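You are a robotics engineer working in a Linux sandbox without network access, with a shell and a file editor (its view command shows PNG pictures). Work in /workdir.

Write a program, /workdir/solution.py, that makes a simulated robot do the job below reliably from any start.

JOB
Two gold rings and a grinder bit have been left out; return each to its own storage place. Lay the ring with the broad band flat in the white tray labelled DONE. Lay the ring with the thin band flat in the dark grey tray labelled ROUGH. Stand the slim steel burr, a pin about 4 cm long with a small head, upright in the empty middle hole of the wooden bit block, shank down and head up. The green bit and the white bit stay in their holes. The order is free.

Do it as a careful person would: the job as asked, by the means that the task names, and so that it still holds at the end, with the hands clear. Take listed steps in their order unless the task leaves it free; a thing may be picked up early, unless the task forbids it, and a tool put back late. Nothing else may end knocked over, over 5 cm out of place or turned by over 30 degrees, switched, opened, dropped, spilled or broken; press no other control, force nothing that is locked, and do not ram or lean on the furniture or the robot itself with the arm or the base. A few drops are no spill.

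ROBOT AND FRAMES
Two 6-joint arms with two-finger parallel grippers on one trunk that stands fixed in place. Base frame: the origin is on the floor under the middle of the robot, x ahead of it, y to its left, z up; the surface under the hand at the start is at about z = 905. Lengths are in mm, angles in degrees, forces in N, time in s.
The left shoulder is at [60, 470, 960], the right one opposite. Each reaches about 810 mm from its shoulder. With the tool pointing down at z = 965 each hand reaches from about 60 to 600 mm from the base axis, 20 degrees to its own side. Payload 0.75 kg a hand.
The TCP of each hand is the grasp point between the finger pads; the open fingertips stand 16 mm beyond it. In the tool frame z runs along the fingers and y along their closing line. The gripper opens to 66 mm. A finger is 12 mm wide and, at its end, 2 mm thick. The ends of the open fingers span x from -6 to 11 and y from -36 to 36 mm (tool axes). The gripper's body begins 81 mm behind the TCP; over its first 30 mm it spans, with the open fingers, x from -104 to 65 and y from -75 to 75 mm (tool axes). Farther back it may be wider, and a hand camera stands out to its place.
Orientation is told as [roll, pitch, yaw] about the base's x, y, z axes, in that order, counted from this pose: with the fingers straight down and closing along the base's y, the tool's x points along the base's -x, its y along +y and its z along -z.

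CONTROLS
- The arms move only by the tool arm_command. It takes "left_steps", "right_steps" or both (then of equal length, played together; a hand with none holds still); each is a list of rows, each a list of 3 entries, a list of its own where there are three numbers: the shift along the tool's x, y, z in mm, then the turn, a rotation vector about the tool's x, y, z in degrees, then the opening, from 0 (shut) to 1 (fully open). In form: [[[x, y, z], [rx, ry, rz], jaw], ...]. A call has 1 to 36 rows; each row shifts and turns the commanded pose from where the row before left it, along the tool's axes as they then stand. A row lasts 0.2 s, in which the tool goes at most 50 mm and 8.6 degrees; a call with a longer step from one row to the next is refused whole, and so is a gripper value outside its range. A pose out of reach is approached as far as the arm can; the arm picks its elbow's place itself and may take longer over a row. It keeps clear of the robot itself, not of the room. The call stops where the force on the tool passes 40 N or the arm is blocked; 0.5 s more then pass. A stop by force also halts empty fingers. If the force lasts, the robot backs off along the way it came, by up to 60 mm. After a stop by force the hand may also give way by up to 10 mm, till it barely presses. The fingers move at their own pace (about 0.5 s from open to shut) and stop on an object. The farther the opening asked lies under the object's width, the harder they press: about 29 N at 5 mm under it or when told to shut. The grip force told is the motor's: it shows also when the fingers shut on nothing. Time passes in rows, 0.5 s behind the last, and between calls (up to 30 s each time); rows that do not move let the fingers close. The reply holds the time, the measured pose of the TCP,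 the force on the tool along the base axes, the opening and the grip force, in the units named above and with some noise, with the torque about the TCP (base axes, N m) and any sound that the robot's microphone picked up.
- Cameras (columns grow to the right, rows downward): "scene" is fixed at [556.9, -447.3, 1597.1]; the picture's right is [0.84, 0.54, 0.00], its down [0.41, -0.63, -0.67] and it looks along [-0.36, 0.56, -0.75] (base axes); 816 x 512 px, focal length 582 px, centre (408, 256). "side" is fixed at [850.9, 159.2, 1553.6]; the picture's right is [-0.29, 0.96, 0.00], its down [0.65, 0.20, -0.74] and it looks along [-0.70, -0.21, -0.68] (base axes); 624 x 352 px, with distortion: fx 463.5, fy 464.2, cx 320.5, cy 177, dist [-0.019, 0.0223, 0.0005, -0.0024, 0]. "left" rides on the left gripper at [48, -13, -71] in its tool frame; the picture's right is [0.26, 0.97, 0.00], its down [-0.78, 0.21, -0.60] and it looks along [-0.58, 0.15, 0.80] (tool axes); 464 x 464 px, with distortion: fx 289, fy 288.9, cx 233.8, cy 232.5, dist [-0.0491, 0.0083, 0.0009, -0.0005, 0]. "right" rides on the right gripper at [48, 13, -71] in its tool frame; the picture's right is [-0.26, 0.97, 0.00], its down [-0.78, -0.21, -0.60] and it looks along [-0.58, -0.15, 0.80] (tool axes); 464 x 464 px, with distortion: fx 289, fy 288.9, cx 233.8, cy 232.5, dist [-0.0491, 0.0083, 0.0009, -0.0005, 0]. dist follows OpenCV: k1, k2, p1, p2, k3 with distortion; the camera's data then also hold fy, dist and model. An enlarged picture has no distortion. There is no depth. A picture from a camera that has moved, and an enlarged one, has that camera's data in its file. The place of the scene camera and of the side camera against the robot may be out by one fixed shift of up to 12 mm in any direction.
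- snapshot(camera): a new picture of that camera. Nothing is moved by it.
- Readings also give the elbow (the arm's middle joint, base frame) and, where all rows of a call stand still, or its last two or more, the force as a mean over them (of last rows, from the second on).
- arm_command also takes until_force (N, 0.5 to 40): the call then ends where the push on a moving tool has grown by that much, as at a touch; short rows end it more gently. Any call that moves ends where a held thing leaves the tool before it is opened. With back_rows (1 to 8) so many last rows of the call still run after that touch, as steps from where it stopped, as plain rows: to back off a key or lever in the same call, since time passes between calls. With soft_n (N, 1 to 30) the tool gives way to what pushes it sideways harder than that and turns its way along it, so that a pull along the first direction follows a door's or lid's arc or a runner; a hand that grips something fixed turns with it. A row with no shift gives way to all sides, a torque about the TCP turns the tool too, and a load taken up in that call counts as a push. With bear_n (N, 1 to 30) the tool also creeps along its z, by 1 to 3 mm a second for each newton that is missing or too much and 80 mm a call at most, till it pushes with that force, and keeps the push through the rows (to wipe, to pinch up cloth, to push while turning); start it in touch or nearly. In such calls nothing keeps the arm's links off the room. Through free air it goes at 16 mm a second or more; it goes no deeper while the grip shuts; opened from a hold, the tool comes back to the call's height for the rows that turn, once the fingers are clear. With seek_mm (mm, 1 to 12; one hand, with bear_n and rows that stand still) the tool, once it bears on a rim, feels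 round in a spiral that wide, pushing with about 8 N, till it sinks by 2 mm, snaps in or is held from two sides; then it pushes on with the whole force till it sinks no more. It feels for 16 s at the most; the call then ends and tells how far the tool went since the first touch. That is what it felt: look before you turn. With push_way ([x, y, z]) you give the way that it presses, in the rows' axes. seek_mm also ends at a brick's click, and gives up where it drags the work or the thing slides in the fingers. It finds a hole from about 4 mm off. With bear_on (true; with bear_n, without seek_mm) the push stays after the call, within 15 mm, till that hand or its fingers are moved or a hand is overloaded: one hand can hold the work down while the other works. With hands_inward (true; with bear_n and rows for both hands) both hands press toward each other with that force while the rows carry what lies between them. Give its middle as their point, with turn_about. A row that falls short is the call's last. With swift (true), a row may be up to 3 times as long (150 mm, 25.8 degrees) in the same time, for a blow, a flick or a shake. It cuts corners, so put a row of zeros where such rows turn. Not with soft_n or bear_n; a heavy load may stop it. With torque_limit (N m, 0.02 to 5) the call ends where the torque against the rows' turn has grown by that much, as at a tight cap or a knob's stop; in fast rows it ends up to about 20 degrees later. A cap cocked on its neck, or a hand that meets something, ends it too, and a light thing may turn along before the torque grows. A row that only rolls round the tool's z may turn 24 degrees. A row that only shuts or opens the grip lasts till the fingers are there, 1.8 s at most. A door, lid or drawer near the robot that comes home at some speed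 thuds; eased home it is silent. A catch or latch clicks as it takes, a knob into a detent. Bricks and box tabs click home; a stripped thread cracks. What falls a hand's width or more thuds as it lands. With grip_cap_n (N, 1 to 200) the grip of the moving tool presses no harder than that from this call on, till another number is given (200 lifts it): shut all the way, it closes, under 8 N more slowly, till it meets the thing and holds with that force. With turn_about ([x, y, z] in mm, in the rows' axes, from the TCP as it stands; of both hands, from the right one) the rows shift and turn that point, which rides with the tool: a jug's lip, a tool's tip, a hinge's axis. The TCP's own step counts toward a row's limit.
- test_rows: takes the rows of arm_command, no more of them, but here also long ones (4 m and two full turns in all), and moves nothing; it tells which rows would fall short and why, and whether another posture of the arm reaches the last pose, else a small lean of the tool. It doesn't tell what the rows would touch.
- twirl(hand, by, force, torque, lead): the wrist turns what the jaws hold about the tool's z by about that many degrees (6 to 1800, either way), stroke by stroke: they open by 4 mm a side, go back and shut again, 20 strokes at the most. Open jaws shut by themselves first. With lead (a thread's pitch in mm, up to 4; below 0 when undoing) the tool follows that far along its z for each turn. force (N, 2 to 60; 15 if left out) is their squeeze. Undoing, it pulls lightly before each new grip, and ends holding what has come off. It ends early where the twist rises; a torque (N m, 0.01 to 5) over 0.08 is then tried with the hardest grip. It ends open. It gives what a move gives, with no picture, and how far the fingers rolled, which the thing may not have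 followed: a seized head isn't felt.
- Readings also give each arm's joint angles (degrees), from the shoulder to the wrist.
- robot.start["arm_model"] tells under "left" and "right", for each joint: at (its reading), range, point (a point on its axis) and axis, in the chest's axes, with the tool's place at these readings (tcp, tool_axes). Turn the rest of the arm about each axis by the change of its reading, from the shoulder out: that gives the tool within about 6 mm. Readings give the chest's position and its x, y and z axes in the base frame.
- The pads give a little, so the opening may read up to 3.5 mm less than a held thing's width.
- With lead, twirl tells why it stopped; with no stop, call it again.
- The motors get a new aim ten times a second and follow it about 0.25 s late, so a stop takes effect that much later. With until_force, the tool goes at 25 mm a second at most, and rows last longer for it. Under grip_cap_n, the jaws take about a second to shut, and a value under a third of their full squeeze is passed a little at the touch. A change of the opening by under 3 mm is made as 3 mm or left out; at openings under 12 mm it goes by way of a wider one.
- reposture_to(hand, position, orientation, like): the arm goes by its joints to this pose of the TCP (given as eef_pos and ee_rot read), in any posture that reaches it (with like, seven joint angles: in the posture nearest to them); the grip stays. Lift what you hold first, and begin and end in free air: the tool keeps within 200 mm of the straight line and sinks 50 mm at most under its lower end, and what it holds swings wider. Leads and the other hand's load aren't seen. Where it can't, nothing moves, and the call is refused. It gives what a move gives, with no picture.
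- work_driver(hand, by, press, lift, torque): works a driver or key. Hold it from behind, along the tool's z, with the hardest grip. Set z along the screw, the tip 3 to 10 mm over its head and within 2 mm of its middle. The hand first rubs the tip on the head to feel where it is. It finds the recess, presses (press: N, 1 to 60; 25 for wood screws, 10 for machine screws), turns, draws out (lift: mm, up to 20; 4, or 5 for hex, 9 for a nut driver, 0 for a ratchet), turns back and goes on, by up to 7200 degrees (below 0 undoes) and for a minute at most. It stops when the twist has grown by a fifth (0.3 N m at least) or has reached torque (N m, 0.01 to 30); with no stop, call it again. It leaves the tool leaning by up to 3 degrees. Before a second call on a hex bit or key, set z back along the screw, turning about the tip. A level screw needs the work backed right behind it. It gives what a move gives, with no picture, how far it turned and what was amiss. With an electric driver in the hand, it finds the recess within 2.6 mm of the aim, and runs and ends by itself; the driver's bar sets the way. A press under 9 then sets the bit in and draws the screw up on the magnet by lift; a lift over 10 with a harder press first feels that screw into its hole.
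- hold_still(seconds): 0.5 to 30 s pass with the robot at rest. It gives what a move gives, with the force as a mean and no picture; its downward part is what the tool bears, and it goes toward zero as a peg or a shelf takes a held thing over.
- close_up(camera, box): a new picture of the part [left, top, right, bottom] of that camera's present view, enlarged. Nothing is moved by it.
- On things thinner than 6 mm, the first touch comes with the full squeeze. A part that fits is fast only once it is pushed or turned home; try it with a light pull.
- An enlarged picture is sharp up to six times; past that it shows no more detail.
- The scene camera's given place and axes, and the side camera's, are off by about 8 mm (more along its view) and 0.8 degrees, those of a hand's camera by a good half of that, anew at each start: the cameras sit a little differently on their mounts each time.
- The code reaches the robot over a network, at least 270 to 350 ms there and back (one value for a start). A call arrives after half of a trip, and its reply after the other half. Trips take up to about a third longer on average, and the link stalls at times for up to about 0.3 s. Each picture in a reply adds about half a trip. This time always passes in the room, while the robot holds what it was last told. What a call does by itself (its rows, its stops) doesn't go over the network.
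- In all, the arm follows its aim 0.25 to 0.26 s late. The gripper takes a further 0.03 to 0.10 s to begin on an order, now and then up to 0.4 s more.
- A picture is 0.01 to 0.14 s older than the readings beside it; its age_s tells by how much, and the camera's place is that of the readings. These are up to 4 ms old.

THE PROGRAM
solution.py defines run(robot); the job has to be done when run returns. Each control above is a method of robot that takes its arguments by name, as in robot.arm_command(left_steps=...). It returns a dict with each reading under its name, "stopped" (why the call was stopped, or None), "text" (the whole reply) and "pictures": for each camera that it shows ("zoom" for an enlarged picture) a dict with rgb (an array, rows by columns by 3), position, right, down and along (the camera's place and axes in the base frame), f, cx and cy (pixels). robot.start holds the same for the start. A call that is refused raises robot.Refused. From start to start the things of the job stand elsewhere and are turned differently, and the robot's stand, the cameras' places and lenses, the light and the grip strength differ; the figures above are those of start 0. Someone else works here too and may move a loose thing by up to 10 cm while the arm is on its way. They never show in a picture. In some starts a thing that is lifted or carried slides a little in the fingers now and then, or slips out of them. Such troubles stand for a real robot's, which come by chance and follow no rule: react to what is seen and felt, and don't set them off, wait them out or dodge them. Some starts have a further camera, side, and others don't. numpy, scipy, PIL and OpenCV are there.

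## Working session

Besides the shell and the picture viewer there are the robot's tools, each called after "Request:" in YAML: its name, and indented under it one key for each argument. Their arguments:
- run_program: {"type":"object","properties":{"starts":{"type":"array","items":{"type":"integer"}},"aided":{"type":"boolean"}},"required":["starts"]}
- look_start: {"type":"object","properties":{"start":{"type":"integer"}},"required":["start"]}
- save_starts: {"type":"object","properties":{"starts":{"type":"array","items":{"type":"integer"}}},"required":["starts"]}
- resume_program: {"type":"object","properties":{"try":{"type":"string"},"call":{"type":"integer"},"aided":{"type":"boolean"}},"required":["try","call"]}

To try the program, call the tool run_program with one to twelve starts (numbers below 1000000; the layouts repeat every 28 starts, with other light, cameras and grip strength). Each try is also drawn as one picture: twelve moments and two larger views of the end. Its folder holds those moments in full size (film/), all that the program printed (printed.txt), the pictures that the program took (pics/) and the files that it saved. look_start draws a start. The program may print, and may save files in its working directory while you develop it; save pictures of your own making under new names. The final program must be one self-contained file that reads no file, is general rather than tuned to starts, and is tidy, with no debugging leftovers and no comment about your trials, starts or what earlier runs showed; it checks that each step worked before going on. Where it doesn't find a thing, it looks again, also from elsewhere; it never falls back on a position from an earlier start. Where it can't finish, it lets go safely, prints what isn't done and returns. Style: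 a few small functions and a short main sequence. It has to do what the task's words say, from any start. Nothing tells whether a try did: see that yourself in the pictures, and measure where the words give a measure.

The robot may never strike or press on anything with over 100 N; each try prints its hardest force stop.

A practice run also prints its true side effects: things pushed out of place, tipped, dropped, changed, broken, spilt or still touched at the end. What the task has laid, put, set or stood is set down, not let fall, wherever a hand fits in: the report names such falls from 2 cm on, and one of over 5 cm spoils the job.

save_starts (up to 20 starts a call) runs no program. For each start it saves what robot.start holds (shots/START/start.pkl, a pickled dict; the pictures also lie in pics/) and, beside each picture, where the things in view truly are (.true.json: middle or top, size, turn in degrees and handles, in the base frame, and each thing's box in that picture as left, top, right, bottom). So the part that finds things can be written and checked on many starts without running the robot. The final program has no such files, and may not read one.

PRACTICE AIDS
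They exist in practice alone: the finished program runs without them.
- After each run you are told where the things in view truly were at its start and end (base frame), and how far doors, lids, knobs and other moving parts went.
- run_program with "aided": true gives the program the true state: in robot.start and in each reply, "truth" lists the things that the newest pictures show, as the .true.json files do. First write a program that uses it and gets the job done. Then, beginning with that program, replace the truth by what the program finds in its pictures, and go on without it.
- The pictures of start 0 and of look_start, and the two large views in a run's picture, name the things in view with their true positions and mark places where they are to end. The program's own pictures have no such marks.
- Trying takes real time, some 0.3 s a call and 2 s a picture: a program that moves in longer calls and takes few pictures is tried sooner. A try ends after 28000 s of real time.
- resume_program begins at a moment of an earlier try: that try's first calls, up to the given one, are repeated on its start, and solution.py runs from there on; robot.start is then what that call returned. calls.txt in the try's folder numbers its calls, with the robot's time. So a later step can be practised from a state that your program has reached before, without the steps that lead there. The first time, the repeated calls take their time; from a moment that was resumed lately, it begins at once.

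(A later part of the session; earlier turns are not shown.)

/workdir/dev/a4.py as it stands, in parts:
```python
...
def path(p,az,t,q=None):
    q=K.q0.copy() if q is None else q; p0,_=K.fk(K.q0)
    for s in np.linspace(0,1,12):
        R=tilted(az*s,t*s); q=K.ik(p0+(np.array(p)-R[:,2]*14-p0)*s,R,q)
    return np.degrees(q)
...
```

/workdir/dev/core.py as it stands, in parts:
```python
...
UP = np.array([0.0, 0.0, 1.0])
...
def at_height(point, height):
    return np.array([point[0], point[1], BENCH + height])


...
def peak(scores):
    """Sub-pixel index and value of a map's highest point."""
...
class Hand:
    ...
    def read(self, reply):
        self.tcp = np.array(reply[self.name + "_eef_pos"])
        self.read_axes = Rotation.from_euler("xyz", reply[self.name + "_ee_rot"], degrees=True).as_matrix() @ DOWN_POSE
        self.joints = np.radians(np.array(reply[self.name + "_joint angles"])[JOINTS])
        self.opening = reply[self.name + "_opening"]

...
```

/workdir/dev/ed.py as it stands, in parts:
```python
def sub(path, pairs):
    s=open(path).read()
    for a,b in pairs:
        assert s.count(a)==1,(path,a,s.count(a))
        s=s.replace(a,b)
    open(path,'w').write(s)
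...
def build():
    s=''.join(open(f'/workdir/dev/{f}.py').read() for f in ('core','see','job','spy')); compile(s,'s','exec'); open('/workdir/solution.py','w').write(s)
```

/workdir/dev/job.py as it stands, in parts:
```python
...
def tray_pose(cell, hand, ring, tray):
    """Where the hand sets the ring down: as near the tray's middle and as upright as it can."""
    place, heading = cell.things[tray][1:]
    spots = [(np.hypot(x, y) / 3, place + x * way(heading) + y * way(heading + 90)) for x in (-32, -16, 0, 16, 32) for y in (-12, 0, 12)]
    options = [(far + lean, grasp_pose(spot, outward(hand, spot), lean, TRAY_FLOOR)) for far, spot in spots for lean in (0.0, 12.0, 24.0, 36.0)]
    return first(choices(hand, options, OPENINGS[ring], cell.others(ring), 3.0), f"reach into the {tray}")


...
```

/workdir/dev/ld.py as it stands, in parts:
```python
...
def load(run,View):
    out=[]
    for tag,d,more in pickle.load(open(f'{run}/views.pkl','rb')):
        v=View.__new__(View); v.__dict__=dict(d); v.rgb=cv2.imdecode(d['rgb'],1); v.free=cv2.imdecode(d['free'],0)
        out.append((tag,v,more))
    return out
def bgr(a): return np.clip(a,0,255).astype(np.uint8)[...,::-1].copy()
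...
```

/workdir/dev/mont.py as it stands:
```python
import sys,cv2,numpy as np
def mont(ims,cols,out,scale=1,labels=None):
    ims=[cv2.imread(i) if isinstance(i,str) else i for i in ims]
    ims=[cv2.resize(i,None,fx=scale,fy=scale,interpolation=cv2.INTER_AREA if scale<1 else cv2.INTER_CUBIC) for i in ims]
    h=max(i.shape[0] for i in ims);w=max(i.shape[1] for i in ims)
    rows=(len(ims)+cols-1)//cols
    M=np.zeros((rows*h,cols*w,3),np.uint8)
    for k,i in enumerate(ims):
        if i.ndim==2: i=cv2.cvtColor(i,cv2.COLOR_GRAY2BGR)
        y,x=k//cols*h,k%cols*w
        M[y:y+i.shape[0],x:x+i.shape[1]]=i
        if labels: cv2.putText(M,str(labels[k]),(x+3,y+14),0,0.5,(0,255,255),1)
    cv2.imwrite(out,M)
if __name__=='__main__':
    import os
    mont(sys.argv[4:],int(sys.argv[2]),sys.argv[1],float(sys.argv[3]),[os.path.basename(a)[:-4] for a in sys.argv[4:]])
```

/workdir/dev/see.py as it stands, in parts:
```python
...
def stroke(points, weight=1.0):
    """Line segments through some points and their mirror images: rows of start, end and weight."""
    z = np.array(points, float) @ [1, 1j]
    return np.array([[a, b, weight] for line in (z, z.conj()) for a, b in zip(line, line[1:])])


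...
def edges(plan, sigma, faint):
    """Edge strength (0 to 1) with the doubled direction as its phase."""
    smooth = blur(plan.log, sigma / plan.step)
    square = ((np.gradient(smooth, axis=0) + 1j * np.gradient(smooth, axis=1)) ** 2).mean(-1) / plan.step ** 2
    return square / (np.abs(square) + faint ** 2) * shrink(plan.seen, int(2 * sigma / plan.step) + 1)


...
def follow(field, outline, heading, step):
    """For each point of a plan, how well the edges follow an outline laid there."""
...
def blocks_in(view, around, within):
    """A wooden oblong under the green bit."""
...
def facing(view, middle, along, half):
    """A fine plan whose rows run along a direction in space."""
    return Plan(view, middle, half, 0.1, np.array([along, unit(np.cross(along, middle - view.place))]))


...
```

```bash
cd /workdir; cat dev/core.py; cat dev/spy.py; cat dev/ed.py
```

```text
import itertools
from collections import namedtuple

import cv2
import numpy as np
from scipy.optimize import least_squares
from scipy.spatial.transform import Rotation

BENCH = 905.0                        # height of the bench top
UP = np.array([0.0, 0.0, 1.0])
DOWN_POSE = np.diag([-1.0, 1.0, -1.0])
TIP = np.array([2.5, 0.0, 16.0])     # middle of the fingers' ends, tool frame
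TIP_HALF = 5.0                       # half the width of a finger's end
FULL_OPEN = 66.0
JOINTS = [0, 1, 3, 4, 5, 6]          # the readings' entries that are real joints
FRICTION = np.radians([0.15, 0.80, 0.36, 0.15, 0.2, 0.15])   # how far a joint trails its command


class Trouble(Exception):
    """A step did not work out."""


# ---------------------------------------------------------------- geometry

def unit(v):
    return v / np.linalg.norm(v, axis=-1, keepdims=True)


def turn(vector):
    """Rotation matrix of a rotation vector in degrees."""
    return cv2.Rodrigues(np.radians(np.asarray(vector, float)))[0]


def turn_of(matrix):
    return Rotation.from_matrix(matrix).as_rotvec(degrees=True)


def way(heading):
    return np.array([np.cos(np.radians(heading)), np.sin(np.radians(heading)), 0.0])


def heading_of(v):
    return np.degrees(np.arctan2(v[1], v[0]))


def wrap(angle, period=360.0):
    return (angle + period / 2) % period - period / 2


def at_height(point, height):
    return np.array([point[0], point[1], BENCH + height])


def tool_axes(heading, lean=0.0):
    """The fingers lean from straight down toward the heading; the camera is on their rear side."""
    return turn(heading * UP) @ turn([0, -lean, 0]) @ DOWN_POSE


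def angles_of(axes):
    heading = heading_of(axes[:, 1]) - 90
    return np.array([heading, np.degrees(np.arctan2(axes[:, 2] @ way(heading), -axes[2, 2]))])


def pose_at(point, height, heading, lean=0.0):
    """A pose is the fingertips' place followed by the hand's heading and lean."""
    return np.r_[at_height(point, height), heading, lean]


def between(poses, pace, swing):
    """Steps of at most `pace` mm and `swing` degrees from the first pose through the others."""
    legs = [(a, b, max(np.linalg.norm((b - a)[:3]) / pace, np.linalg.norm((b - a)[3:]) / swing))
            for a, b in zip(poses, poses[1:])]
    return np.vstack([np.linspace(a, b, int(count) + 2)[1:] for a, b, count in legs])


def nearest_to(lines):
    """The point nearest to some lines, each given by a point and a direction."""
    across = [np.eye(3) - np.outer(ray, ray) for _, ray in lines]
    return np.linalg.solve(sum(across), sum(a @ point for a, (point, _) in zip(across, lines)))


def grid(us, vs):
    return np.stack(np.meshgrid(us, vs, indexing="ij"), -1)


class View:
    """A picture with its camera; `hidden` holds convex bodies (corner lists) that block it."""

    def __init__(self, picture, place, axes, hidden=()):
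        self.rgb, self.place, self.axes = picture["rgb"], place, axes
        self.focal = np.array([picture["f"], picture.get("fy", picture["f"])])
        self.centre = np.array([picture["cx"], picture["cy"]])
        self.k1, self.k2 = picture.get("dist", [0, 0])[:2]
        self.free = np.ones(self.rgb.shape[:2], np.uint8)
        for corners in hidden:
            outline = np.clip(self.pixels(corners, False), -2e4, 2e4).astype(np.int32)
            cv2.fillConvexPoly(self.free, cv2.convexHull(outline), 0)

    def lens(self, xy):
        r2 = np.minimum((xy ** 2).sum(-1, keepdims=True), 2.0)
        return 1 + self.k1 * r2 + self.k2 * r2 ** 2

    def pixels(self, points, distort=True):
        d = (points - self.place) @ self.axes
        xy = d[..., :2] / np.maximum(d[..., 2:], 1.0)
        return self.centre + self.focal * xy * (self.lens(xy) if distort else 1)

    def rays(self, pixels):
        seen = xy = (pixels - self.centre) / self.focal
        for _ in range(4):
            xy = seen / self.lens(xy)
        return unit(np.concatenate([xy, np.ones_like(xy[..., :1])], -1) @ self.axes.T)

    def sample(self, points):
        """Colours at a grid of points, and which of them are in sight."""
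        uv = (self.pixels(points) - 0.5).astype(np.float32)
        rgb = cv2.remap(self.rgb.astype(np.float32), uv, None, cv2.INTER_LINEAR, borderMode=cv2.BORDER_REPLICATE)
        return rgb, cv2.remap(self.free, uv, None, cv2.INTER_NEAREST) > 0


class Plan:
    """A view redrawn on a plane; unless told otherwise it is level, with rows along x and columns along y."""

    def __init__(self, view, middle, half, step, ways=np.eye(3)[:2]):
        half = np.broadcast_to(half, 2)
        self.middle, self.step, self.ways, self.origin = middle, step, ways, middle - half @ ways
        self.points = self.point(grid(*[np.arange(int(2 * h / step) + 1) for h in half]))
        self.rgb, self.seen = view.sample(self.points)
        self.log = np.log(self.rgb + 8)

    def point(self, index):
        return self.origin + np.asarray(index) * self.step @ self.ways


def hit(place, rays, z):
    return place + rays * (z - place[..., 2:]) / rays[..., 2:]


def blur(image, sigma):
    return cv2.GaussianBlur(np.asarray(image, np.float32), (0, 0), sigma)


def shrink(mask, radius):
    return cv2.erode(mask.astype(np.uint8), np.ones((2 * radius + 1,) * 2, np.uint8)) > 0


def peak(scores):
    """Sub-pixel index and value of a map's highest point."""
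    index = np.array(np.unravel_index(np.argmax(scores), scores.shape))
    top, fine = scores[tuple(index)], index.astype(float)
    for axis, step in enumerate(np.eye(scores.ndim, dtype=int)):
        if 0 < index[axis] < scores.shape[axis] - 1:
            low, high = scores[tuple(index - step)], scores[tuple(index + step)]
            fine[axis] += 0.5 * (high - low) / max(2 * top - low - high, 1e-9)
    return fine, top


# ---------------------------------------------------------------- the arms

class Chain:
    """Kinematics of one arm in the frame of its readings."""

    def __init__(self, start, name):
        model, chest = start["arm_model"][name], np.array(start["chest position"])
        self.home = np.radians(np.array(model["at"])[JOINTS])
        self.limits = np.radians(np.array(model["range"])[JOINTS])
        self.points = np.array(model["point"])[JOINTS] + chest
        self.axes = unit(np.array(model["axis"])[JOINTS])
        self.tcp = np.array(model["tcp"]) + chest
        self.tool = Rotation.from_matrix(np.array(model["tool_axes"]).T).as_matrix()

    def pose(self, joints):
        """TCP, tool axes and Jacobian."""
        rot, shift, axes, points = np.eye(3), np.zeros(3), [], []
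        for axis, point, angle in zip(self.axes, self.points, joints - self.home):
            axes.append(rot @ axis)
            points.append(rot @ point + shift)
            rot = rot @ cv2.Rodrigues(axis * angle)[0]
            shift = points[-1] - rot @ point
        tcp, axes = rot @ self.tcp + shift, np.array(axes)
        return tcp, rot @ self.tool, np.vstack([np.cross(axes, tcp - np.array(points)).T, axes.T])

    def solve(self, tcp, axes, joints):
        """The posture nearest to `joints` that has this pose, or None."""
        for _ in range(25):
            now, now_axes, jacobian = self.pose(joints)
            error = np.r_[tcp - now, np.radians(turn_of(axes @ now_axes.T))]
            if np.abs(error * [1, 1, 1, 300, 300, 300]).max() < 0.01:
                return joints
            step = np.linalg.lstsq(jacobian, error, rcond=None)[0]
            joints = joints + step / max(1.0, np.abs(step).max() / 0.3)
        return None

    def easy(self, joints):
        """Is the posture well inside the ranges, with neither elbow nor wrist straight?"""
        if joints is None:
            return False
        room = np.minimum(joints - self.limits[:, 0], self.limits[:, 1] - joints)
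        return np.degrees(room).min() > 4 and np.degrees(joints[[2, 4]]).min() > 18


class Hand:
    """One arm with its camera. Places are those of the fingertips, corrected by the calibration."""

    def __init__(self, robot, name):
        self.robot, self.name, self.side = robot, name, 1 if name == "left" else -1
        self.chain = Chain(robot.start, name)
        self.shoulder = self.chain.points[1]
        self.bias, self.offset = np.eye(3), np.zeros(3)
        self.jaw, self.sag, self.play = FULL_OPEN, np.zeros(6), FRICTION
        self.read(robot.start)
        self.commanded, self.angles, self.aim = (self.tcp, DOWN_POSE), np.zeros(2), self.joints
        self.picture = robot.start["pictures"][name]
        self.given = [self.given_mount(self.picture)]
        self.mount = self.given[0][0]

    def read(self, reply):
        self.tcp = np.array(reply[self.name + "_eef_pos"])
        self.read_axes = Rotation.from_euler("xyz", reply[self.name + "_ee_rot"], degrees=True).as_matrix() @ DOWN_POSE
        self.joints = np.radians(np.array(reply[self.name + "_joint angles"])[JOINTS])
        self.opening = reply[self.name + "_opening"]

    @property
    def axes(self):
        return self.bias @ self.read_axes

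    @property
    def tip(self):
        return self.tcp + self.offset + self.axes @ TIP

    @property
    def pose(self):
        return np.r_[self.tip, self.angles]

    @property
    def holding(self):
        return self.jaw == 0 and self.opening > 0.7

    def posture(self, tip, axes, near):
        return self.chain.solve(tip - self.offset - axes @ TIP, self.bias.T @ axes, near)

    def route(self, poses):
        """The present posture and those that follow for these poses, as far as they are in reach."""
        path = [self.posture(self.tip, self.axes, self.joints)]
        for step in poses:
            joints = self.posture(step[:3], tool_axes(*step[3:]), path[-1])
            if joints is None:
                break
            path.append(joints)

    def reaches(self, *poses):
        steps = between([self.pose, *poses], 60.0, 12.0)
        path = self.route(steps)
        return len(path) > len(steps) and all(map(self.chain.easy, path[2:]))

    def send(self, postures):
        rows = []
        for joints in postures:
            (before, before_axes), self.commanded = self.commanded, self.chain.pose(joints)[:2]
            rows.append([(before_axes.T @ (self.commanded[0] - before)).tolist(),
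                         turn_of(before_axes.T @ self.commanded[1]).tolist(), self.jaw / FULL_OPEN])
        for first in range(0, len(rows), 36):
            reply = self.robot.arm_command(**{self.name + "_steps": rows[first:first + 36]})
            self.read(reply)
            if reply["stopped"]:
                self.commanded, self.aim = (self.tcp, self.read_axes), self.joints
                self.angles = self.angles + wrap(angles_of(self.axes) - self.angles)
                raise Trouble(f"the {self.name} arm stopped: {reply['stopped']}")

    def move(self, goal, pace=30.0):
        """A straight move through free air. Each joint is led by what it trails, which the move also learns."""
        steps = between([self.pose, goal], pace, 5.5)
        path = self.route(steps)
        if len(path) <= len(steps):
            raise Trouble(f"the {self.name} arm does not reach {goal[:3].round()}")
        ways = np.clip(np.degrees(np.diff(path, axis=0)) * len(steps) / 0.15, -1, 1)
        led = list(path[1:] + self.sag + ways * self.play)
        self.angles, self.aim = goal[3:], path[-1] + self.sag
        self.send(led + [led[-1], self.aim])
        miss = path[-1] - self.route([])[0]
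        self.sag = np.clip(self.sag + 0.3 * miss, -0.03, 0.03)
        self.play = np.clip(self.play + 0.3 * miss * ways[-1], 0.5 * FRICTION, 1.8 * FRICTION)

    def shift(self, by, pace=10.0):
        self.move(self.pose + np.r_[by, 0, 0], pace)

    def nod(self, height):
        """Go up or down to a height by the shoulder alone, so that friction keeps the other joints put."""
        shoulder, step = np.eye(6)[1], (height - self.tip[2]) / self.chain.pose(self.joints)[2][2, 1]
        self.aim = self.aim + shoulder * (self.route([])[0] + self.sag + step - self.aim)
        led = [self.aim + shoulder * (np.sign(step) * self.play - left * step) for left in (0.75, 0.5, 0.25, 0, 0)]
        self.send(led + [self.aim])

    def touch(self, level, step=2.5, depth=15.0):
        """Sink in short steps until the hand rests on something, or is `depth` under the level where it should."""
        aim, still, trace = self.tip[2], 0, []
        while self.tip[2] > level - depth and self.tip[2] < aim + 14 and still < (2 if self.tip[2] < level + 2.5 else 4):
            before, aim = self.tip[2], aim - step
            self.nod(aim)
            still = still + 1 if before - self.tip[2] < 0.2 * step else 0
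            trace.append(self.tip[2] - level)  # DEV
        say('   touch', np.array(trace))

    def grip(self, opening):
        self.jaw = opening
        self.send([self.aim] * 3)

    def given_mount(self, picture):
        """Place and axes of the camera in the tool frame, as a picture and the readings give them."""
        return self.read_axes.T @ (picture["position"] - self.tcp), self.read_axes.T @ camera_axes(picture)

    def reading_of(self, picture):
        """The TCP and the tool's axes when a picture was taken, free of the readings' noise."""
        place, axes = (np.mean(part, 0) for part in zip(*self.given))
        tool = camera_axes(picture) @ axes.T
        return picture["position"] - tool @ place, tool

    def view_of(self, picture):
        """The picture with its camera placed by the calibration and the fingers masked."""
        tcp, tool = self.reading_of(picture)
        tcp, tool = tcp + self.offset, self.bias @ tool
        fingers = [tcp + (TIP + finger(self.opening, side, 0.6)) @ tool.T for side in (-1, 1)]
        view = View(picture, tcp + tool @ self.mount, self.bias @ camera_axes(picture), fingers)
        view.tcp, view.tool = tcp, tool
        return view

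    def shoot(self, box=None):
        reply = self.robot.close_up(camera=self.name, box=box) if box else self.robot.snapshot(camera=self.name)
        picture = reply["pictures"]["zoom" if box else self.name]
        self.given.append(self.given_mount(picture))
        self.tcp, self.read_axes = self.reading_of(picture)
        return picture

    def close_up(self, point, half):
        """A view that shows `half` mm to each side of the point."""
        whole = View(self.picture, self.tcp + self.offset + self.axes @ self.mount, self.axes @ self.given[-1][1])
        size = np.array(whole.rgb.shape[1::-1])
        reach = np.clip(half * whole.focal[0] / ((point - whole.place) @ whole.axes[:, 2]), size.min() / 12, size.min() / 2)
        middle = np.clip(whole.pixels(point), reach, size - reach)
        return self.view_of(self.shoot(np.r_[middle - reach, middle + reach].round().astype(int).tolist()))


def camera_axes(picture):
    return Rotation.from_matrix(np.array([picture["right"], picture["down"], picture["along"]]).T).as_matrix()


def finger(opening, side, margin=0.0):
    """Corners of one finger, from the fingertips' middle, in tool axes."""
    return np.array([[x * (half + margin), side * (opening / 2 + y), z]
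                     for half, inner, outer, z in ((TIP_HALF, 0, 2, margin), (12, 0, 9, -20), (27, 6, 24, -62), (27, 4, 40, -80))
                     for x in (-1, 1) for y in (inner - margin, outer + margin)])


# ---------------------------------------------------------------- calibration

def fingertip_rays(hand, view):
    """Rays, in tool axes, to the inner near corners of the two open fingertips."""
    flat = grid(np.arange(-25, 25, 0.1), np.arange(-55, 55, 0.1))
    points = np.concatenate([flat, np.full_like(flat[..., :1], TIP[2])], -1)
    grey = view.sample(view.tcp + points @ view.tool.T)[0].mean(-1)
    rays = []
    for side in (-1, 1):
        black = np.median(grey[:60, ::-side][:, :30])
        dark = grey < black + 0.35 * (np.median(grey[300:]) - black)
        labels = cv2.connectedComponents(dark.astype(np.uint8))[1]
        own = labels == np.bincount(labels[:60, ::-side][:, :30].ravel()).argmax()
        own &= dark & (side * flat[..., 1] > 15)
        if not own.any():
            return None
        corner = points[own][np.argmax(points[own] @ [1, -0.6 * side, 0])]
        rays.append(unit(corner - hand.mount))
    return rays


def calibrate_mount(hand, views):
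    """Place the camera in the tool frame by where it sees the fingertips; two views must agree."""
    corners = [TIP + [TIP_HALF, side * hand.opening / 2, 0] for side in (-1, 1)]
    mounts = [nearest_to(list(zip(corners, rays))) for rays in (fingertip_rays(hand, view) for view in views) if rays]
    say('mounts', np.array(mounts) - hand.mount)
    pairs = itertools.combinations([m for m in mounts if np.linalg.norm(m - hand.mount) < 12], 2)
    pair = min(pairs, key=lambda pair: np.linalg.norm(pair[0] - pair[1]), default=[hand.mount])
    hand.mount = np.mean(pair, 0)


def texture(view):
    """The bench's fine pattern, seen from above, and where that is valid."""
    plan = Plan(view, [400, 0, BENCH], (200, 500), 1.0)
    grey = plan.log.mean(-1)
    near = np.linalg.norm(plan.points - view.place, axis=-1) < 1.5 * (view.place[2] - BENCH)
    valid = shrink(plan.seen & near & (grey > np.median(grey[plan.seen & near]) - 0.7), 3)
    fine = blur(grey, 1.2) - blur(grey * valid, 7) / (blur(valid, 7) + 1e-3)
    return plan, np.clip(fine, -0.04, 0.04) * valid, valid


def matches(first, second, half=18, reach=22):
    """Pairs of plan points at which two textures show the same patch."""
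    (plan, one, valid), (_, two, valid_two) = first, second
    both, edge, pairs = valid & valid_two, half + reach, []
    for i, j in itertools.product(*[range(edge, n - edge, 12) for n in one.shape]):
        patch = np.s_[i - half:i + half, j - half:j + half]
        if both[patch].mean() > 0.85:
            index, score = peak(cv2.matchTemplate(two[i - edge:i + edge, j - edge:j + edge], one[patch], cv2.TM_CCOEFF_NORMED))
            if score > 0.55:
                pairs.append([plan.point([i, j]), plan.point(index - reach + [i, j])])
    return np.array(pairs).reshape(-1, 2, 3)


def calibrate_bias(hand, views):
    """Find how the hand is turned against its readings: the bench must look alike from all places."""
    textures = [texture(view) for view in views]
    links = [(i, j, matches(textures[i], textures[j])) for i, j in itertools.combinations(range(len(views)), 2)]

    def errors(x):
        each, gaps = x[4:].reshape(-1, 6), []

        def on_bench(k, points):
            view, rot = views[k], turn(x[:3] + each[k, :3])
            place = view.tcp + rot @ (view.place - view.tcp) + each[k, 3:] + x[3] * UP
            return hit(place, (points - view.place) @ rot.T, BENCH)[:, :2]

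        for i, j, pairs in links:
            gap = (on_bench(i, pairs[:, 0]) - on_bench(j, pairs[:, 1])).ravel()
            gaps.append(np.sign(gap) * np.sqrt(np.log1p((gap / 0.6) ** 2)))
        return np.r_[np.concatenate(gaps), x[:4] / [4, 4, 4, 8], (each / [0.2, 0.2, 0.2, 0.6, 0.6, 0.6]).ravel()]

    fit = least_squares(errors, np.zeros(4 + 6 * len(views)))
    hand.bias = turn(fit.x[:3]) @ hand.bias
    say('bias', fit.x[:4], [len(l[2]) for l in links])


import pickle as _pickle, time as _time, traceback as _tb
_out = open("log.txt", "w")
_KEPT, SEEN, _NOW = [], {}, {}
np.set_printoptions(precision=2, suppress=True, linewidth=200)
def say(*a):
    print(*a, file=_out, flush=True)
def tr(n='steel burr bit'):
    t = SEEN.get(n); return t and (t['centre'], t['tilt'])
TRUE = {'broad ring':'broad cast ring','thin ring':'rough ring','white tray':'white ring tray','grey tray':'grey ring tray','block':'wooden bit block','burr':'steel burr bit'}
def shown(name, thing):
    if not thing: return 'NONE ' + str(tr(TRUE[name]))
    t = SEEN.get(TRUE[name]); d = (thing.place - t['centre'])[:2] if t else np.zeros(2)
    return f"{thing.score:.2f} {thing.place[:2]} h{thing.heading:.0f} t{thing.trait:.2f} d{d.round()}" + (' OFF' if np.linalg.norm(d) > 32 else '')
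class Spy:
    def __init__(s, robot):
        s.robot, s.start, s.Refused, s.n = robot, robot.start, robot.Refused, 0
        s.note(robot.start)
    def note(s, r):
        if 'clock' in r: _NOW['clock'] = r['clock']
        for t in r.get('truth') or []:
            if 'centre' in t:
                o = SEEN.get(t['name']); SEEN[t['name']] = t
                if o and np.linalg.norm(np.subtract(o['centre'], t['centre'])) > 8 and t['name'] in ('white ring tray','grey ring tray','wooden bit block'): say('   MOVED', t['name'], o['centre'], t['centre'])
    def __getattr__(s, name):
        f = getattr(s.robot, name)
        def call(**kw):
            r = f(**kw); s.n += 1; s.note(r)
            if r.get("stopped"): say("   STOP call", s.n, r["stopped"], r.get('left_eef_pos'), r.get('right_eef_pos'))
            if "sound" in r["text"] or "hear" in r["text"] or "short" in r["text"]: say("   NOTE", s.n, [l for l in r["text"].split("\n") if "sound" in l or "hear" in l or "short" in l])
            return r
        return call
def keep(tag, view, **more):
    d = dict(view.__dict__); d["rgb"] = cv2.imencode(".png", view.rgb)[1]; d["free"] = cv2.imencode(".png", view.free)[1]
    _KEPT.append((tag, d, dict(more, truth=dict(SEEN))))
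    return view
_run = run
def run(robot):
    t = _time.time()
    try:
        _run(Spy(robot))
    except Exception:
        say(_tb.format_exc()); print(_tb.format_exc()[-300:])
    say("real time", round(_time.time() - t), "cpu", round(_time.process_time()))
    _pickle.dump(_KEPT, open("views.pkl", "wb"))
def sub(path, pairs):
    s=open(path).read()
    for a,b in pairs:
        assert s.count(a)==1,(path,a,s.count(a))
        s=s.replace(a,b)
    open(path,'w').write(s)
def cut(path,a,b,new):
    s=open(path).read(); i=s.index(a); j=s.index(b,i) if b else len(s)
    open(path,'w').write(s[:i]+new+s[j:])
c,e,j='/workdir/dev/core.py','/workdir/dev/see.py','/workdir/dev/job.py'
def build():
    s=''.join(open(f'/workdir/dev/{f}.py').read() for f in ('core','see','job','spy')); compile(s,'s','exec'); open('/workdir/solution.py','w').write(s)
```

```bash
cd /workdir; cat dev/see.py; cat dev/brief.py; cat dev/show.py; cat dev/ld.py
```

```text
# ---------------------------------------------------------------- seeing

Thing = namedtuple("Thing", "score place heading trait", defaults=[0.0, 0.0])    # trait: a ring's band, a tray's shade


def stroke(points, weight=1.0):
    """Line segments through some points and their mirror images: rows of start, end and weight."""
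    z = np.array(points, float) @ [1, 1j]
    return np.array([[a, b, weight] for line in (z, z.conj()) for a, b in zip(line, line[1:])])


def box(x, y, cut):
    return stroke([(x, 0), (x, y - cut), (x - cut, y), (cut - x, y), (-x, y - cut), (-x, 0)])


BLOCK_TOP, TRAY_FLOOR = 20.0, 3.0
TRAY_RIM, BLOCK_EDGE = box(69, 49, 6), box(45, 20, 1)
HOLE_RIM = stroke([1.75 * way(angle)[:2] for angle in np.linspace(0, 100, 9)])
HEAD = np.array([(6.8, 1.5), (8.8, 2.6), (11.5, 3.0), (15, 2.3), (19, 0.4)])
FLUTES = np.vstack([stroke(HEAD, 1.3)] + [stroke(HEAD * [1, k], 0.3) for k in (0.25, 0.5, 0.75)])
BURR = np.vstack([FLUTES, stroke([(-19, 1.5), (6.8, 1.5)]), stroke([(-19, 0), (-19, 1.3)], 4)]
                 + [stroke([(21 * end, y), (30 * end, y)], -0.5) for end in (-1, 1) for y in (0.7, 1.5)])
SHANK_END = np.vstack([stroke([(-4, 1.5), (-0.3, 1.5)]), stroke([(-0.1, 1.3), (0.35, 0.5), (0.35, 0)], 2),
                       stroke([(1.2, 1.5), (4, 1.5)], -1)])


def edges(plan, sigma, faint):
    """Edge strength (0 to 1) with the doubled direction as its phase."""
    smooth = blur(plan.log, sigma / plan.step)
    square = ((np.gradient(smooth, axis=0) + 1j * np.gradient(smooth, axis=1)) ** 2).mean(-1) / plan.step ** 2
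    return square / (np.abs(square) + faint ** 2) * shrink(plan.seen, int(2 * sigma / plan.step) + 1)


def correlate(image, kernel):
    return cv2.filter2D(np.float32(image), -1, np.float32(kernel), borderType=cv2.BORDER_CONSTANT)


def follow(field, outline, heading, step):
    """For each point of a plan, how well the edges follow an outline laid there."""
    ends, weights = outline[:, :2] * np.exp(1j * np.radians(heading)) / step, outline[:, 2].real
    radius = int(np.abs(ends).max()) + 2
    kernel = np.zeros((2 * radius + 1,) * 2, complex)
    for (a, b), weight in zip(ends, weights):
        points = np.linspace(a, b, int(2 * abs(b - a)) + 2)
        index = (np.round([points.real, points.imag]) + radius).astype(int)
        np.add.at(kernel, tuple(index), -weight * (b - a) ** 2 / abs(b - a) / len(points))
    kernel /= np.abs(ends[:, 1] - ends[:, 0]) @ np.maximum(weights, 0)
    return correlate(field.real, kernel.real) + correlate(field.imag, kernel.imag)


def spots(reach, step):
    return grid(*[np.arange(-(reach // step), reach // step + 1) * step] * 2)


def slab(half, heading, reach, step):
    return blur(np.all(np.abs(spots(reach, step) @ turn(heading * UP)[:2, :2]) < half, -1), 1)


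def likeness(image, shape, window, faint):
    """For each point of an image, its correlation with a shape laid there; contrast under `faint` counts less."""
    window = window / window.sum()
    shape = shape - (shape * window).sum()
    spread = np.abs(correlate(image ** 2, window) - correlate(image, window) ** 2)
    return correlate(image, shape * window) / np.sqrt((shape ** 2 * window).sum() * (spread + faint ** 2))


def excess(plan, channel, other):
    """By how much one colour outweighs another more than it does on the bench."""
    ratio = plan.log[..., channel] - plan.log[..., other]
    return (ratio - np.median(ratio[plan.seen | ~plan.seen.any()])) * plan.seen


def summits(plan, scores, within, headings=(0,), count=1):
    """The best few places near a plan's middle, out of one score map for each heading."""
    things, near = [], np.all(np.abs(plan.points - plan.middle)[..., :2] < within, -1)
    for _ in range(count):
        index, score = peak(np.where(near, scores, -1))
        things.append(Thing(score, plan.point(index[1:]), np.interp(index[0], range(len(headings)), headings)))
        near &= np.linalg.norm(plan.points - things[-1].place, axis=-1) > 40
    return things


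def trays_in(view, around, within):
    plan, headings = Plan(view, at_height(around, 15), within + 110, 2.0), range(-3, 184, 3)
    field, calm = edges(plan, 1.6, 0.015), 1 - blur(np.abs(edges(plan, 2.0, 0.05)), 20)
    trays = summits(plan, [follow(field, TRAY_RIM, h, plan.step) * calm for h in headings], within, headings, 2)

    def shade(tray):
        out = np.max(np.abs((plan.points - tray.place) @ turn(tray.heading * UP))[..., :2] - [70, 50], -1)
        light = plan.log.mean(-1) + 5 * excess(plan, 0, 2)      # the grey tray is darker and bluer than the white one
        return np.median(light[plan.seen & (out < -20)]) - np.median(light[plan.seen & (out > 10) & (out < 70)])

    return [tray._replace(trait=shade(tray)) for tray in trays if tray.score > 0.35]


def blocks_in(view, around, within):
    """A wooden oblong under the green bit."""
    plan = Plan(view, at_height(around, 43), within + 50, 1.0)
    green = summits(plan, [blur(np.minimum(excess(plan, 1, 0), excess(plan, 1, 2)), 1.5)], within + 35)[0]
    if green.score < 0.2:
        return []
    plan, headings = Plan(view, at_height(green.place, BLOCK_TOP), 130, 1.5), range(-4, 185, 4)
    wood, field = np.clip(excess(plan, 0, 1) / 0.25, 0, 1), edges(plan, 1.3, 0.02)
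    scores = [follow(field, BLOCK_EDGE, h, plan.step) * likeness(wood, *(slab(half, h, 90, plan.step) for half in ((46, 22), (75, 50))), 0.1)
              for h in headings]
    return [block for block in summits(plan, scores, 42, headings) if block.score > 0.25]


def rings_in(view, around, within):
    plan = Plan(view, at_height(around, 2.5), within + 20, 0.8)
    radius = np.linalg.norm(spots(17, plan.step), axis=-1)
    scores = likeness(blur(excess(plan, 0, 2), 1), blur(np.abs(radius - 8.7) < 1.5, 1), radius < 17, 0.02)
    return [ring for ring in summits(plan, [scores], within, count=3) if ring.score > 0.45]


def rods_in(view, around, within):
    """Short thin things that lie apart from others, as the burr does."""
    plan, headings = Plan(view, at_height(around, 2), within + 45, 1.0), range(-10, 191, 10)
    grey = np.uint8(plan.log.mean(-1) * 45)
    mark = np.minimum(cv2.absdiff(grey, cv2.medianBlur(grey, 15)) / 45, 0.25) * shrink(plan.seen, 2)
    scores = [likeness(mark, *(slab(half, h, 45, plan.step) for half in ((19, 2), (42, 14))), 0.01) for h in headings]
    return [rod for rod in summits(plan, scores, within, headings, 3) if rod.score > 0.5]


def ring_in(view, guess, within):
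    """Match the gold shape that a flat ring has from this side, for bands of various heights."""
    plan, bands = Plan(view, guess.place, within + 18, 0.25), np.arange(3.0, 7.1, 0.5)
    slant, flat = (guess.place - view.place)[:2] / (view.place - guess.place)[2], spots(18, plan.step)
    hoops = {z: np.abs(np.linalg.norm(flat - z * slant, axis=-1) - 8.8) < 0.7 for z in np.arange(0.25, 7, 0.25)}
    gold, *shapes = (np.dstack(np.gradient(blur(image, 2))) for image in
                     [-np.expm1(-excess(plan, 0, 2)) * plan.rgb[..., 0]]
                     + [np.any([hoop for z, hoop in hoops.items() if z < band], 0) for band in bands])
    scores = [np.pad(cv2.matchTemplate(gold, shape, cv2.TM_CCORR_NORMED), len(flat) // 2) for shape in shapes]
    score, place, band, _ = summits(plan, scores, within, bands)[0]
    return Thing(score, place, 0.0, band)


def burr_in(view, guess, within):
    """Match the burr's outline; its head is at the end where the sharp edges spread wider."""
    plan = Plan(view, guess.place + 2.4 * UP, within + 24, 0.25)
    field, heading = edges(plan, 0.25, 0.2), guess.heading
    for _ in range(2):
        headings = heading + np.arange(-15, 16, 3)
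        burr = summits(plan, [follow(field, BURR, h, plan.step) for h in headings], within, headings)[0]
        ends = [Plan(view, burr.place + end * way(burr.heading), (4, 6), 0.15, turn(burr.heading * UP).T[:2]) for end in (12, -12)]
        head, shank = (np.abs(edges(end, 0.15, 0.2)).mean() + 0.01 for end in ends)
        if head > shank:
            break
        heading = wrap(burr.heading + 180)
    return Thing(burr.score, burr.place - 2.4 * UP, burr.heading, np.log(head / shank))


def hole_in(view, around, within):
    plan = Plan(view, around, within + 3, 0.1)
    return summits(plan, [follow(edges(plan, 0.15, 0.2), HOLE_RIM, heading_of(view.place - around), plan.step)], within)[0]


def facing(view, middle, along, half):
    """A fine plan whose rows run along a direction in space."""
    return Plan(view, middle, half, 0.1, np.array([along, unit(np.cross(along, middle - view.place))]))


def shank_end_in(view, end, shank, within):
    """Where the held burr's shank ends, from the fingertips in tool axes."""
    plan = facing(view, view.tcp + view.tool @ (TIP + end), view.tool @ shank, np.add(within, 5))
    index, score = peak(follow(edges(plan, 0.12, 0.2), SHANK_END, 0, plan.step)[50:-50, 50:-50])
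    return Thing(score, view.tool.T @ (plan.point(index + 50) - view.tcp) - TIP)


def head_above(view, block):
    """How well both flanks of the burr's head show where they are when it stands in the block."""
    plan = facing(view, at_height(block.place, 44), UP, (13, 10))
    flanks = np.split(stroke([(-7, 2.0), (-4, 2.8), (-0.5, 3.0), (3, 2.5), (6, 1.4)]), 2)
    return np.min([follow(edges(plan, 0.25, 0.1), flank, 0, plan.step) for flank in flanks], 0)[70:-70, 35:-35].max()
import sys,re
for r in sys.argv[1:]:
    out=[]
    for l in open(r+'/log.txt'):
        l=l.strip()
        if l.startswith('JOB'): out.append('|')
        elif l.startswith('miss'): out.append('m')
        elif l.startswith('opening'): out.append('G'+l.split()[1])
        elif l.startswith('reposition'): out.append('R')
        elif l.startswith('peck'):
            m=re.search(r', (\d+)\)$',l); out.append('p'+(m.group(1) if m else ''))
        elif l.startswith('in '): out.append('IN')
        elif l.startswith('TROUBLE'): out.append('<'+l[8:60].split('([')[0]+'>')
        elif l.startswith(('STOP','NOTE','MOVED','MIS','Traceback','SURVEY')): out.append('{'+l[:110]+'}')
        elif l.startswith('find') and ('NONE' in l or 'OFF' in l): out.append('?'+l.split()[1]+('-' if 'NONE' in l else '!'))
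        elif l.startswith('real'): out.append(l[10:])
    print(r.split('start')[-1]+':',' '.join(out))
import sys; sys.path.insert(0,'/workdir/dev')
from ld import *
class View: pass
cols=int(sys.argv[1]); scale=float(sys.argv[2]); tags=sys.argv[3].split(','); ims=[];lab=[]
for r in sys.argv[4:]:
    for k,(tag,v,m) in enumerate(load(r,View)):
        if tags==['*'] or any(tag.startswith(t) for t in tags): ims.append(bgr(v.rgb)); lab.append(f'{r.split("start")[-1]}:{k} {tag}')
mont(ims,cols,'/workdir/out/m1.png',scale,lab); print(len(ims))
import pickle,cv2,numpy as np,sys,glob
sys.path.insert(0,'/workdir/dev')
from mont import mont
np.set_printoptions(precision=2,suppress=True,linewidth=200)
def load(run,View):
    out=[]
    for tag,d,more in pickle.load(open(f'{run}/views.pkl','rb')):
        v=View.__new__(View); v.__dict__=dict(d); v.rgb=cv2.imdecode(d['rgb'],1); v.free=cv2.imdecode(d['free'],0)
        out.append((tag,v,more))
    return out
def bgr(a): return np.clip(a,0,255).astype(np.uint8)[...,::-1].copy()
import re,json
def surveys(r,G):
    """first survey's views with the height offset taken out and the masks redrawn; truth at the start"""
    L=[(v,m) for t,v,m in load(r,G['View']) if t=='survey'][:8]
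    off=[float(re.search(r'\[(.*?)\]',l).group(1).split()[3]) for l in open(r+'/log.txt') if l.startswith('bias')]
    out=[]
    for v,m in L:
        d=off[m['hand']=='right']*G['UP']; tcp=v.tcp-d
        pic=dict(rgb=v.rgb,f=v.focal[0],fy=v.focal[1],cx=v.centre[0],cy=v.centre[1],dist=[v.k1,v.k2])
        w=G['View'](pic,v.place-d,v.axes,[tcp+(G['TIP']+G['finger'](m.get('opening',65.9),s,0.8))@v.tool.T for s in (-1,1)]); w.tcp,w.tool=tcp,v.tool; out.append(w)
    n=int(r.split('start')[-1]); T={}
    for p in glob.glob(f'/workdir/shots/{n}/pics/*.true.json'):
        T.update({t['name']:t for t in json.load(open(p))['things'] if 'centre' in t})
    return out,{**L[-1][1]['truth'],**T}
```

```bash
cd /workdir; for r in runs/019*; do echo == $r; cat $r/log.txt | cut -c1-200; done; cd dev; python3 - <<E
from ed import *
sub(j,[("place, heading = cell.things[tray][1:]","place, heading = cell.things[tray][1:3]")])
build()
E
```

```text
== runs/019_start38
mounts [[-3.3  -1.01 -1.42]
 [-3.31 -0.94 -1.28]
 [-3.41 -1.07 -1.15]
 [-3.35 -1.04 -1.29]]
bias [-0.07  0.43  1.92  0.06] [73, 67, 0, 41, 16, 66]
mounts [[ 12.11  17.26 -30.42]
 [ -3.02  -0.21   1.38]
 [ -3.07  -0.18   1.51]
 [ -3.07  -0.08   1.51]]
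bias [ 1.02 -1.21  0.52 -3.77] [77, 64, 0, 93, 5, 58]
SURVEY 1
 leads white tray [(0.72, 404.0, 8.0), (0.71, 422.0, 279.0), (0.4, 293.0, 33.0)]
 find white tray left 0.62 [385.42  20.98] h75 t-0.53 d[ -41. -256.] OFF
 leads grey tray [(0.71, 422.0, 279.0), (0.4, 293.0, 33.0)]
 find grey tray left 0.60 [423.76 278.68] h29 t0.06 d[ 22. 268.] OFF
TROUBLE the white tray was taken for the grey tray ([339.0, -100.0, 908.0], 87)
 leads broad ring [(0.9, 323.0, 10.0), (0.88, 291.0, 138.0)]
 find broad ring left 0.84 [321.63  16.38] h0 t3.56 d[  30. -121.] OFF
 leads thin ring [(0.88, 291.0, 138.0)]
 find thin ring left 0.77 [291.22 139.6 ] h0 t5.58 d[-30. 125.] OFF
TROUBLE the broad ring was taken for the thin ring ([339.0, -100.0, 908.0], 87)
 leads block [(0.71, 309.0, -217.0)]
 find block right 0.66 [ 307.97 -215.05] h72 t0.52 d[-0. -2.]
 leads burr [(0.84, 337.0, -103.0), (0.76, 527.0, -40.0), (0.72, 323.0, -176.0), (0.69, 517.0, 39.0), (0.68, 431.0, -65.0)]
   rods [Thing(score=np.float32(0.7271286), place=array([ 338.7 , -102.77,  907.  ]), heading=np.float64(182.86743074655533), trait=0.0)] [Thing(score=np.float32(0.5495629), place=array([ 340.21, -101
 find burr right 0.55 [ 340.21 -101.8 ] h2 t0.57 d[ 1. -2.]
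JOB the broad ring is not in the white tray
 find white tray left 0.63 [423.7  278.49] h29 t0.06 d[-2.  1.]
 find broad ring left 0.75 [291.29 139.8 ] h0 t5.99 d[-1.  3.]
Traceback (most recent call last):
  File "solution.py", line 1122, in run
    _run(Spy(robot))
    ~~~~^^^^^^^^^^^^
  File "solution.py", line 1076, in run
    reasons = {lack: say('JOB', lack) or persist(cell, step, 6) for lack, step in jobs.items()}
                                         ~~~~~~~^^^^^^^^^^^^^^^
  File "solution.py", line 1058, in persist
    if step():
       ~~~~^^
  File "solution.py", line 1069, in <lambda>
    jobs = {"the broad ring is not in the white tray": lambda: lay_ring(cell, "broad ring", "white tray"),
                                                               ~~~~~~~~^^^^^^^^^^^^^^^^^^^^^^^^^^^^^^^^^^
  File "solution.py", line 905, in lay_ring
    goal = tray_pose(cell, cell.take(hand), ring, tray)
  File "solution.py", line 892, in tray_pose
    place, heading = cell.things[tray][1:]
    ^^^^^^^^^^^^^^
ValueError: too many values to unpack (expected 2)

real time 210 cpu 49
== runs/019_start41
mounts [[-4.73  5.18  1.4 ]
 [-4.63  5.12  1.28]
 [-4.68  5.02  1.27]
 [-4.84  5.11  1.66]]
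bias [-0.81 -0.18 -1.07 -1.75] [109, 107, 5, 74, 9, 65]
mounts [[-1.52  5.53  2.6 ]]
bias [ 3.72  4.42 -5.57  4.45] [45, 77, 0, 44, 0, 64]
SURVEY 1
 leads white tray [(0.77, 391.0, 0.0), (0.67, 392.0, 264.0), (0.4, 428.0, -38.0), (0.4, 297.0, -280.0), (0.39, 293.0, 5.0)]
 find white tray left 0.69 [390.29   0.3 ] h94 t-0.79 d[  -4. -267.] OFF
 leads grey tray [(0.67, 392.0, 264.0), (0.4, 297.0, -280.0), (0.39, 293.0, 5.0), (0.38, 289.0, -60.0), (0.37, 299.0, -144.0)]
 find grey tray left 0.71 [394.15 266.  ] h153 t-0.06 d[  3. 264.] OFF
TROUBLE the white tray was taken for the grey tray ([339.0, -100.0, 908.0], 87)
 leads broad ring [(0.92, 324.0, 104.0), (0.89, 284.0, -52.0)]
 find broad ring left 0.71 [323.63 104.82] h0 t6.34 d[ 1. -2.]
 leads thin ring [(0.89, 284.0, -52.0)]
 find thin ring right 0.78 [288.19 -51.13] h0 t3.93 d[16. -3.]
 leads block [(0.71, 391.0, -306.0)]
 find block right 0.49 [ 394.25 -300.53] h140 t0.01 d[ -1. -13.]
 leads burr [(0.85, 346.0, -104.0), (0.7, 517.0, 43.0), (0.67, 389.0, -259.0), (0.64, 522.0, -30.0), (0.64, 521.0, 251.0)]
   rods [Thing(score=np.float32(0.7524742), place=array([ 349.37, -106.95,  907.  ]), heading=np.float64(179.9250149168074), trait=0.0)] [Thing(score=np.float32(0.6249763), place=array([ 350.54, -105.
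 find burr right 0.62 [ 350.54 -105.44] h3 t0.56 d[12. -5.]
JOB the broad ring is not in the white tray
 find white tray left 0.72 [394.02 266.09] h153 t-0.06 d[ 0. -1.]
 find broad ring left 0.71 [323.42 104.67] h0 t6.07 d[ 0. -2.]
Traceback (most recent call last):
  File "solution.py", line 1122, in run
    _run(Spy(robot))
    ~~~~^^^^^^^^^^^^
  File "solution.py", line 1076, in run
    reasons = {lack: say('JOB', lack) or persist(cell, step, 6) for lack, step in jobs.items()}
                                         ~~~~~~~^^^^^^^^^^^^^^^
  File "solution.py", line 1058, in persist
    if step():
       ~~~~^^
  File "solution.py", line 1069, in <lambda>
    jobs = {"the broad ring is not in the white tray": lambda: lay_ring(cell, "broad ring", "white tray"),
                                                               ~~~~~~~~^^^^^^^^^^^^^^^^^^^^^^^^^^^^^^^^^^
  File "solution.py", line 905, in lay_ring
    goal = tray_pose(cell, cell.take(hand), ring, tray)
  File "solution.py", line 892, in tray_pose
    place, heading = cell.things[tray][1:]
    ^^^^^^^^^^^^^^
ValueError: too many values to unpack (expected 2)

real time 214 cpu 53
```

```bash
cd /workdir; python3 dev/show.py 3 1 close runs/019_start38
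```

```text
8
```

View /workdir/out/m1.png

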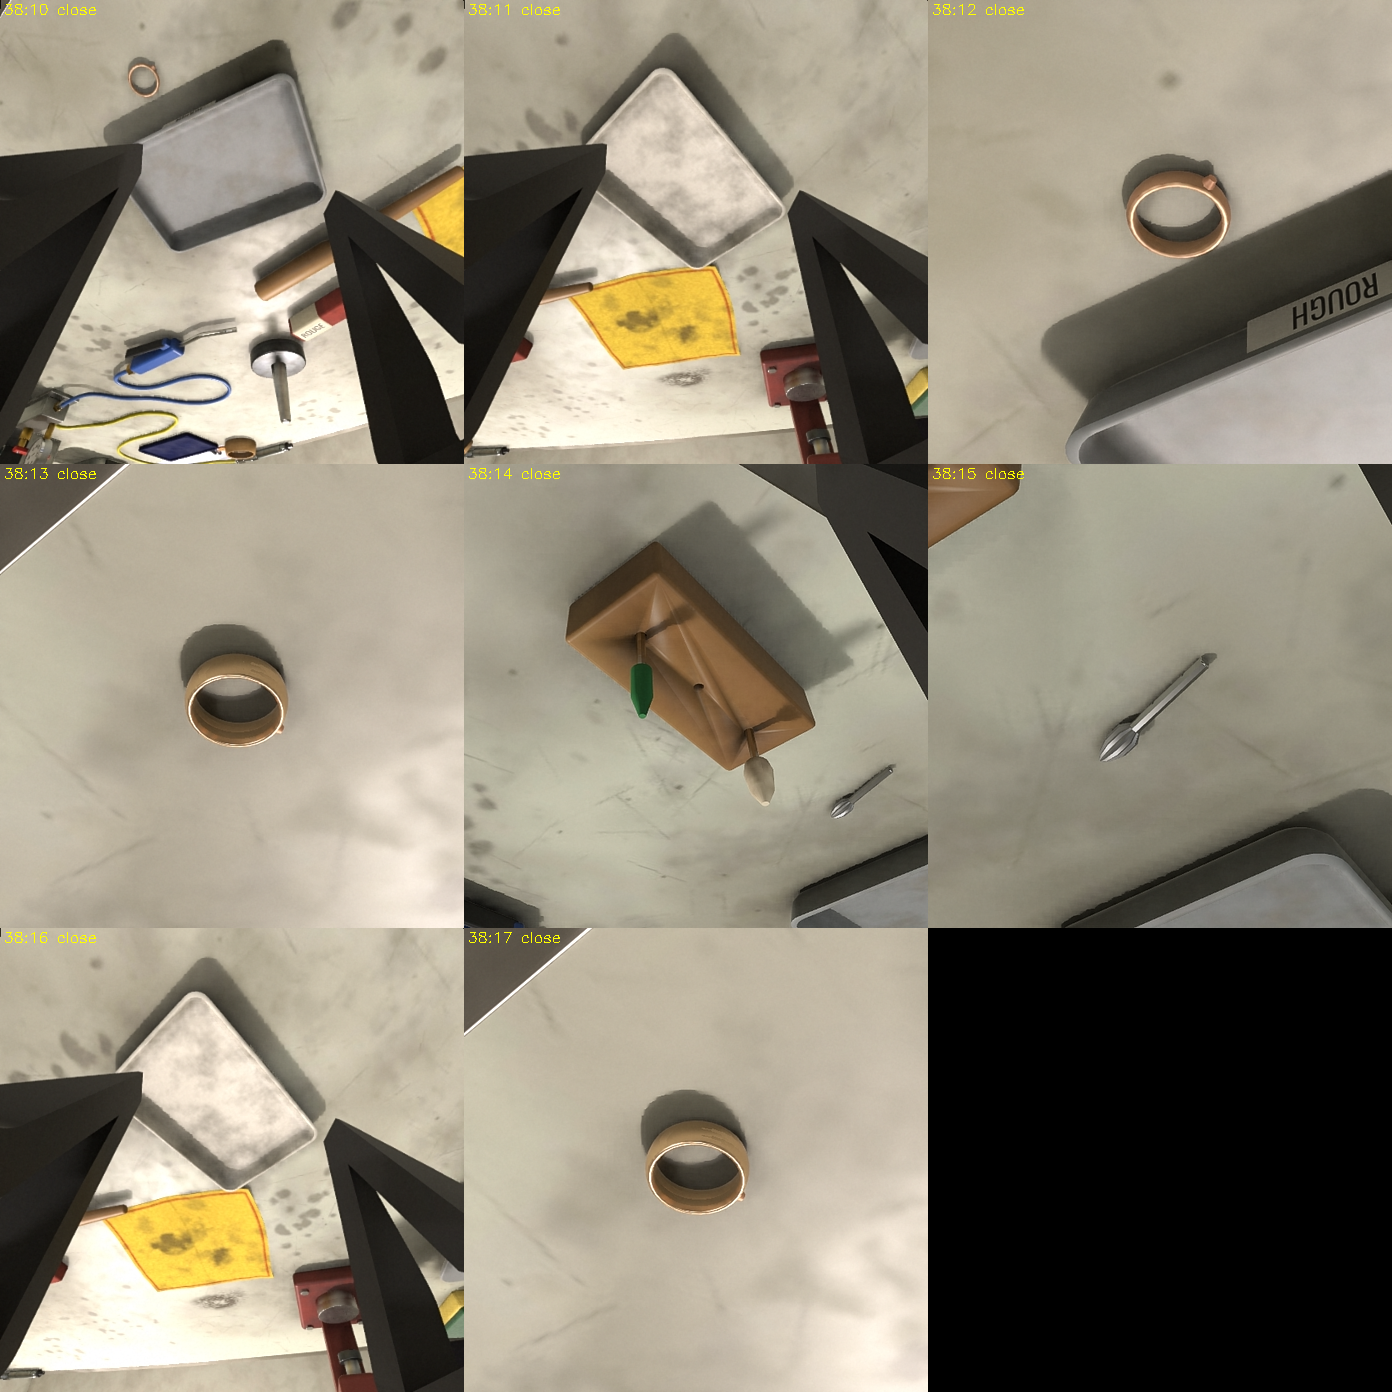

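```bash
cd /workdir; cat > dev/f1.py <<'E'
import sys; sys.path.insert(0,'/workdir/dev')
from ld import *
G={'say':print}; exec(open('dev/core.py').read()+open('dev/see.py').read(),G); globals().update(G)
L=load('runs/019_start38',View); tag,v,m=L[14]
b=blocks_in(v,m['guess'][1],30)[0]; print(b)
plan=facing(v,at_height(b.place,44),UP,(13,10))
flanks = np.split(stroke([(-7, 2.0), (-4, 2.8), (-0.5, 3.0), (3, 2.5), (6, 1.4)]), 2)
S=np.min([follow(edges(plan, 0.25, 0.1), flank, 0, plan.step) for flank in flanks], 0)
print(peak(S[70:-70,35:-35]))
cv2.imwrite('out/m1.png',cv2.resize(np.hstack([bgr(plan.rgb),bgr(np.dstack([S*255]*3)),bgr(np.dstack([np.abs(edges(plan,.25,.1))*255]*3))]),None,fx=2,fy=2))
E
python3 dev/f1.py
```

```text
Thing(score=np.float32(0.65756494), place=array([ 307.97, -215.05,  925.  ]), heading=np.float64(72.35368329286575), trait=0.0)
(array([ 65.88, 126.28]), np.float32(0.51643866))
```

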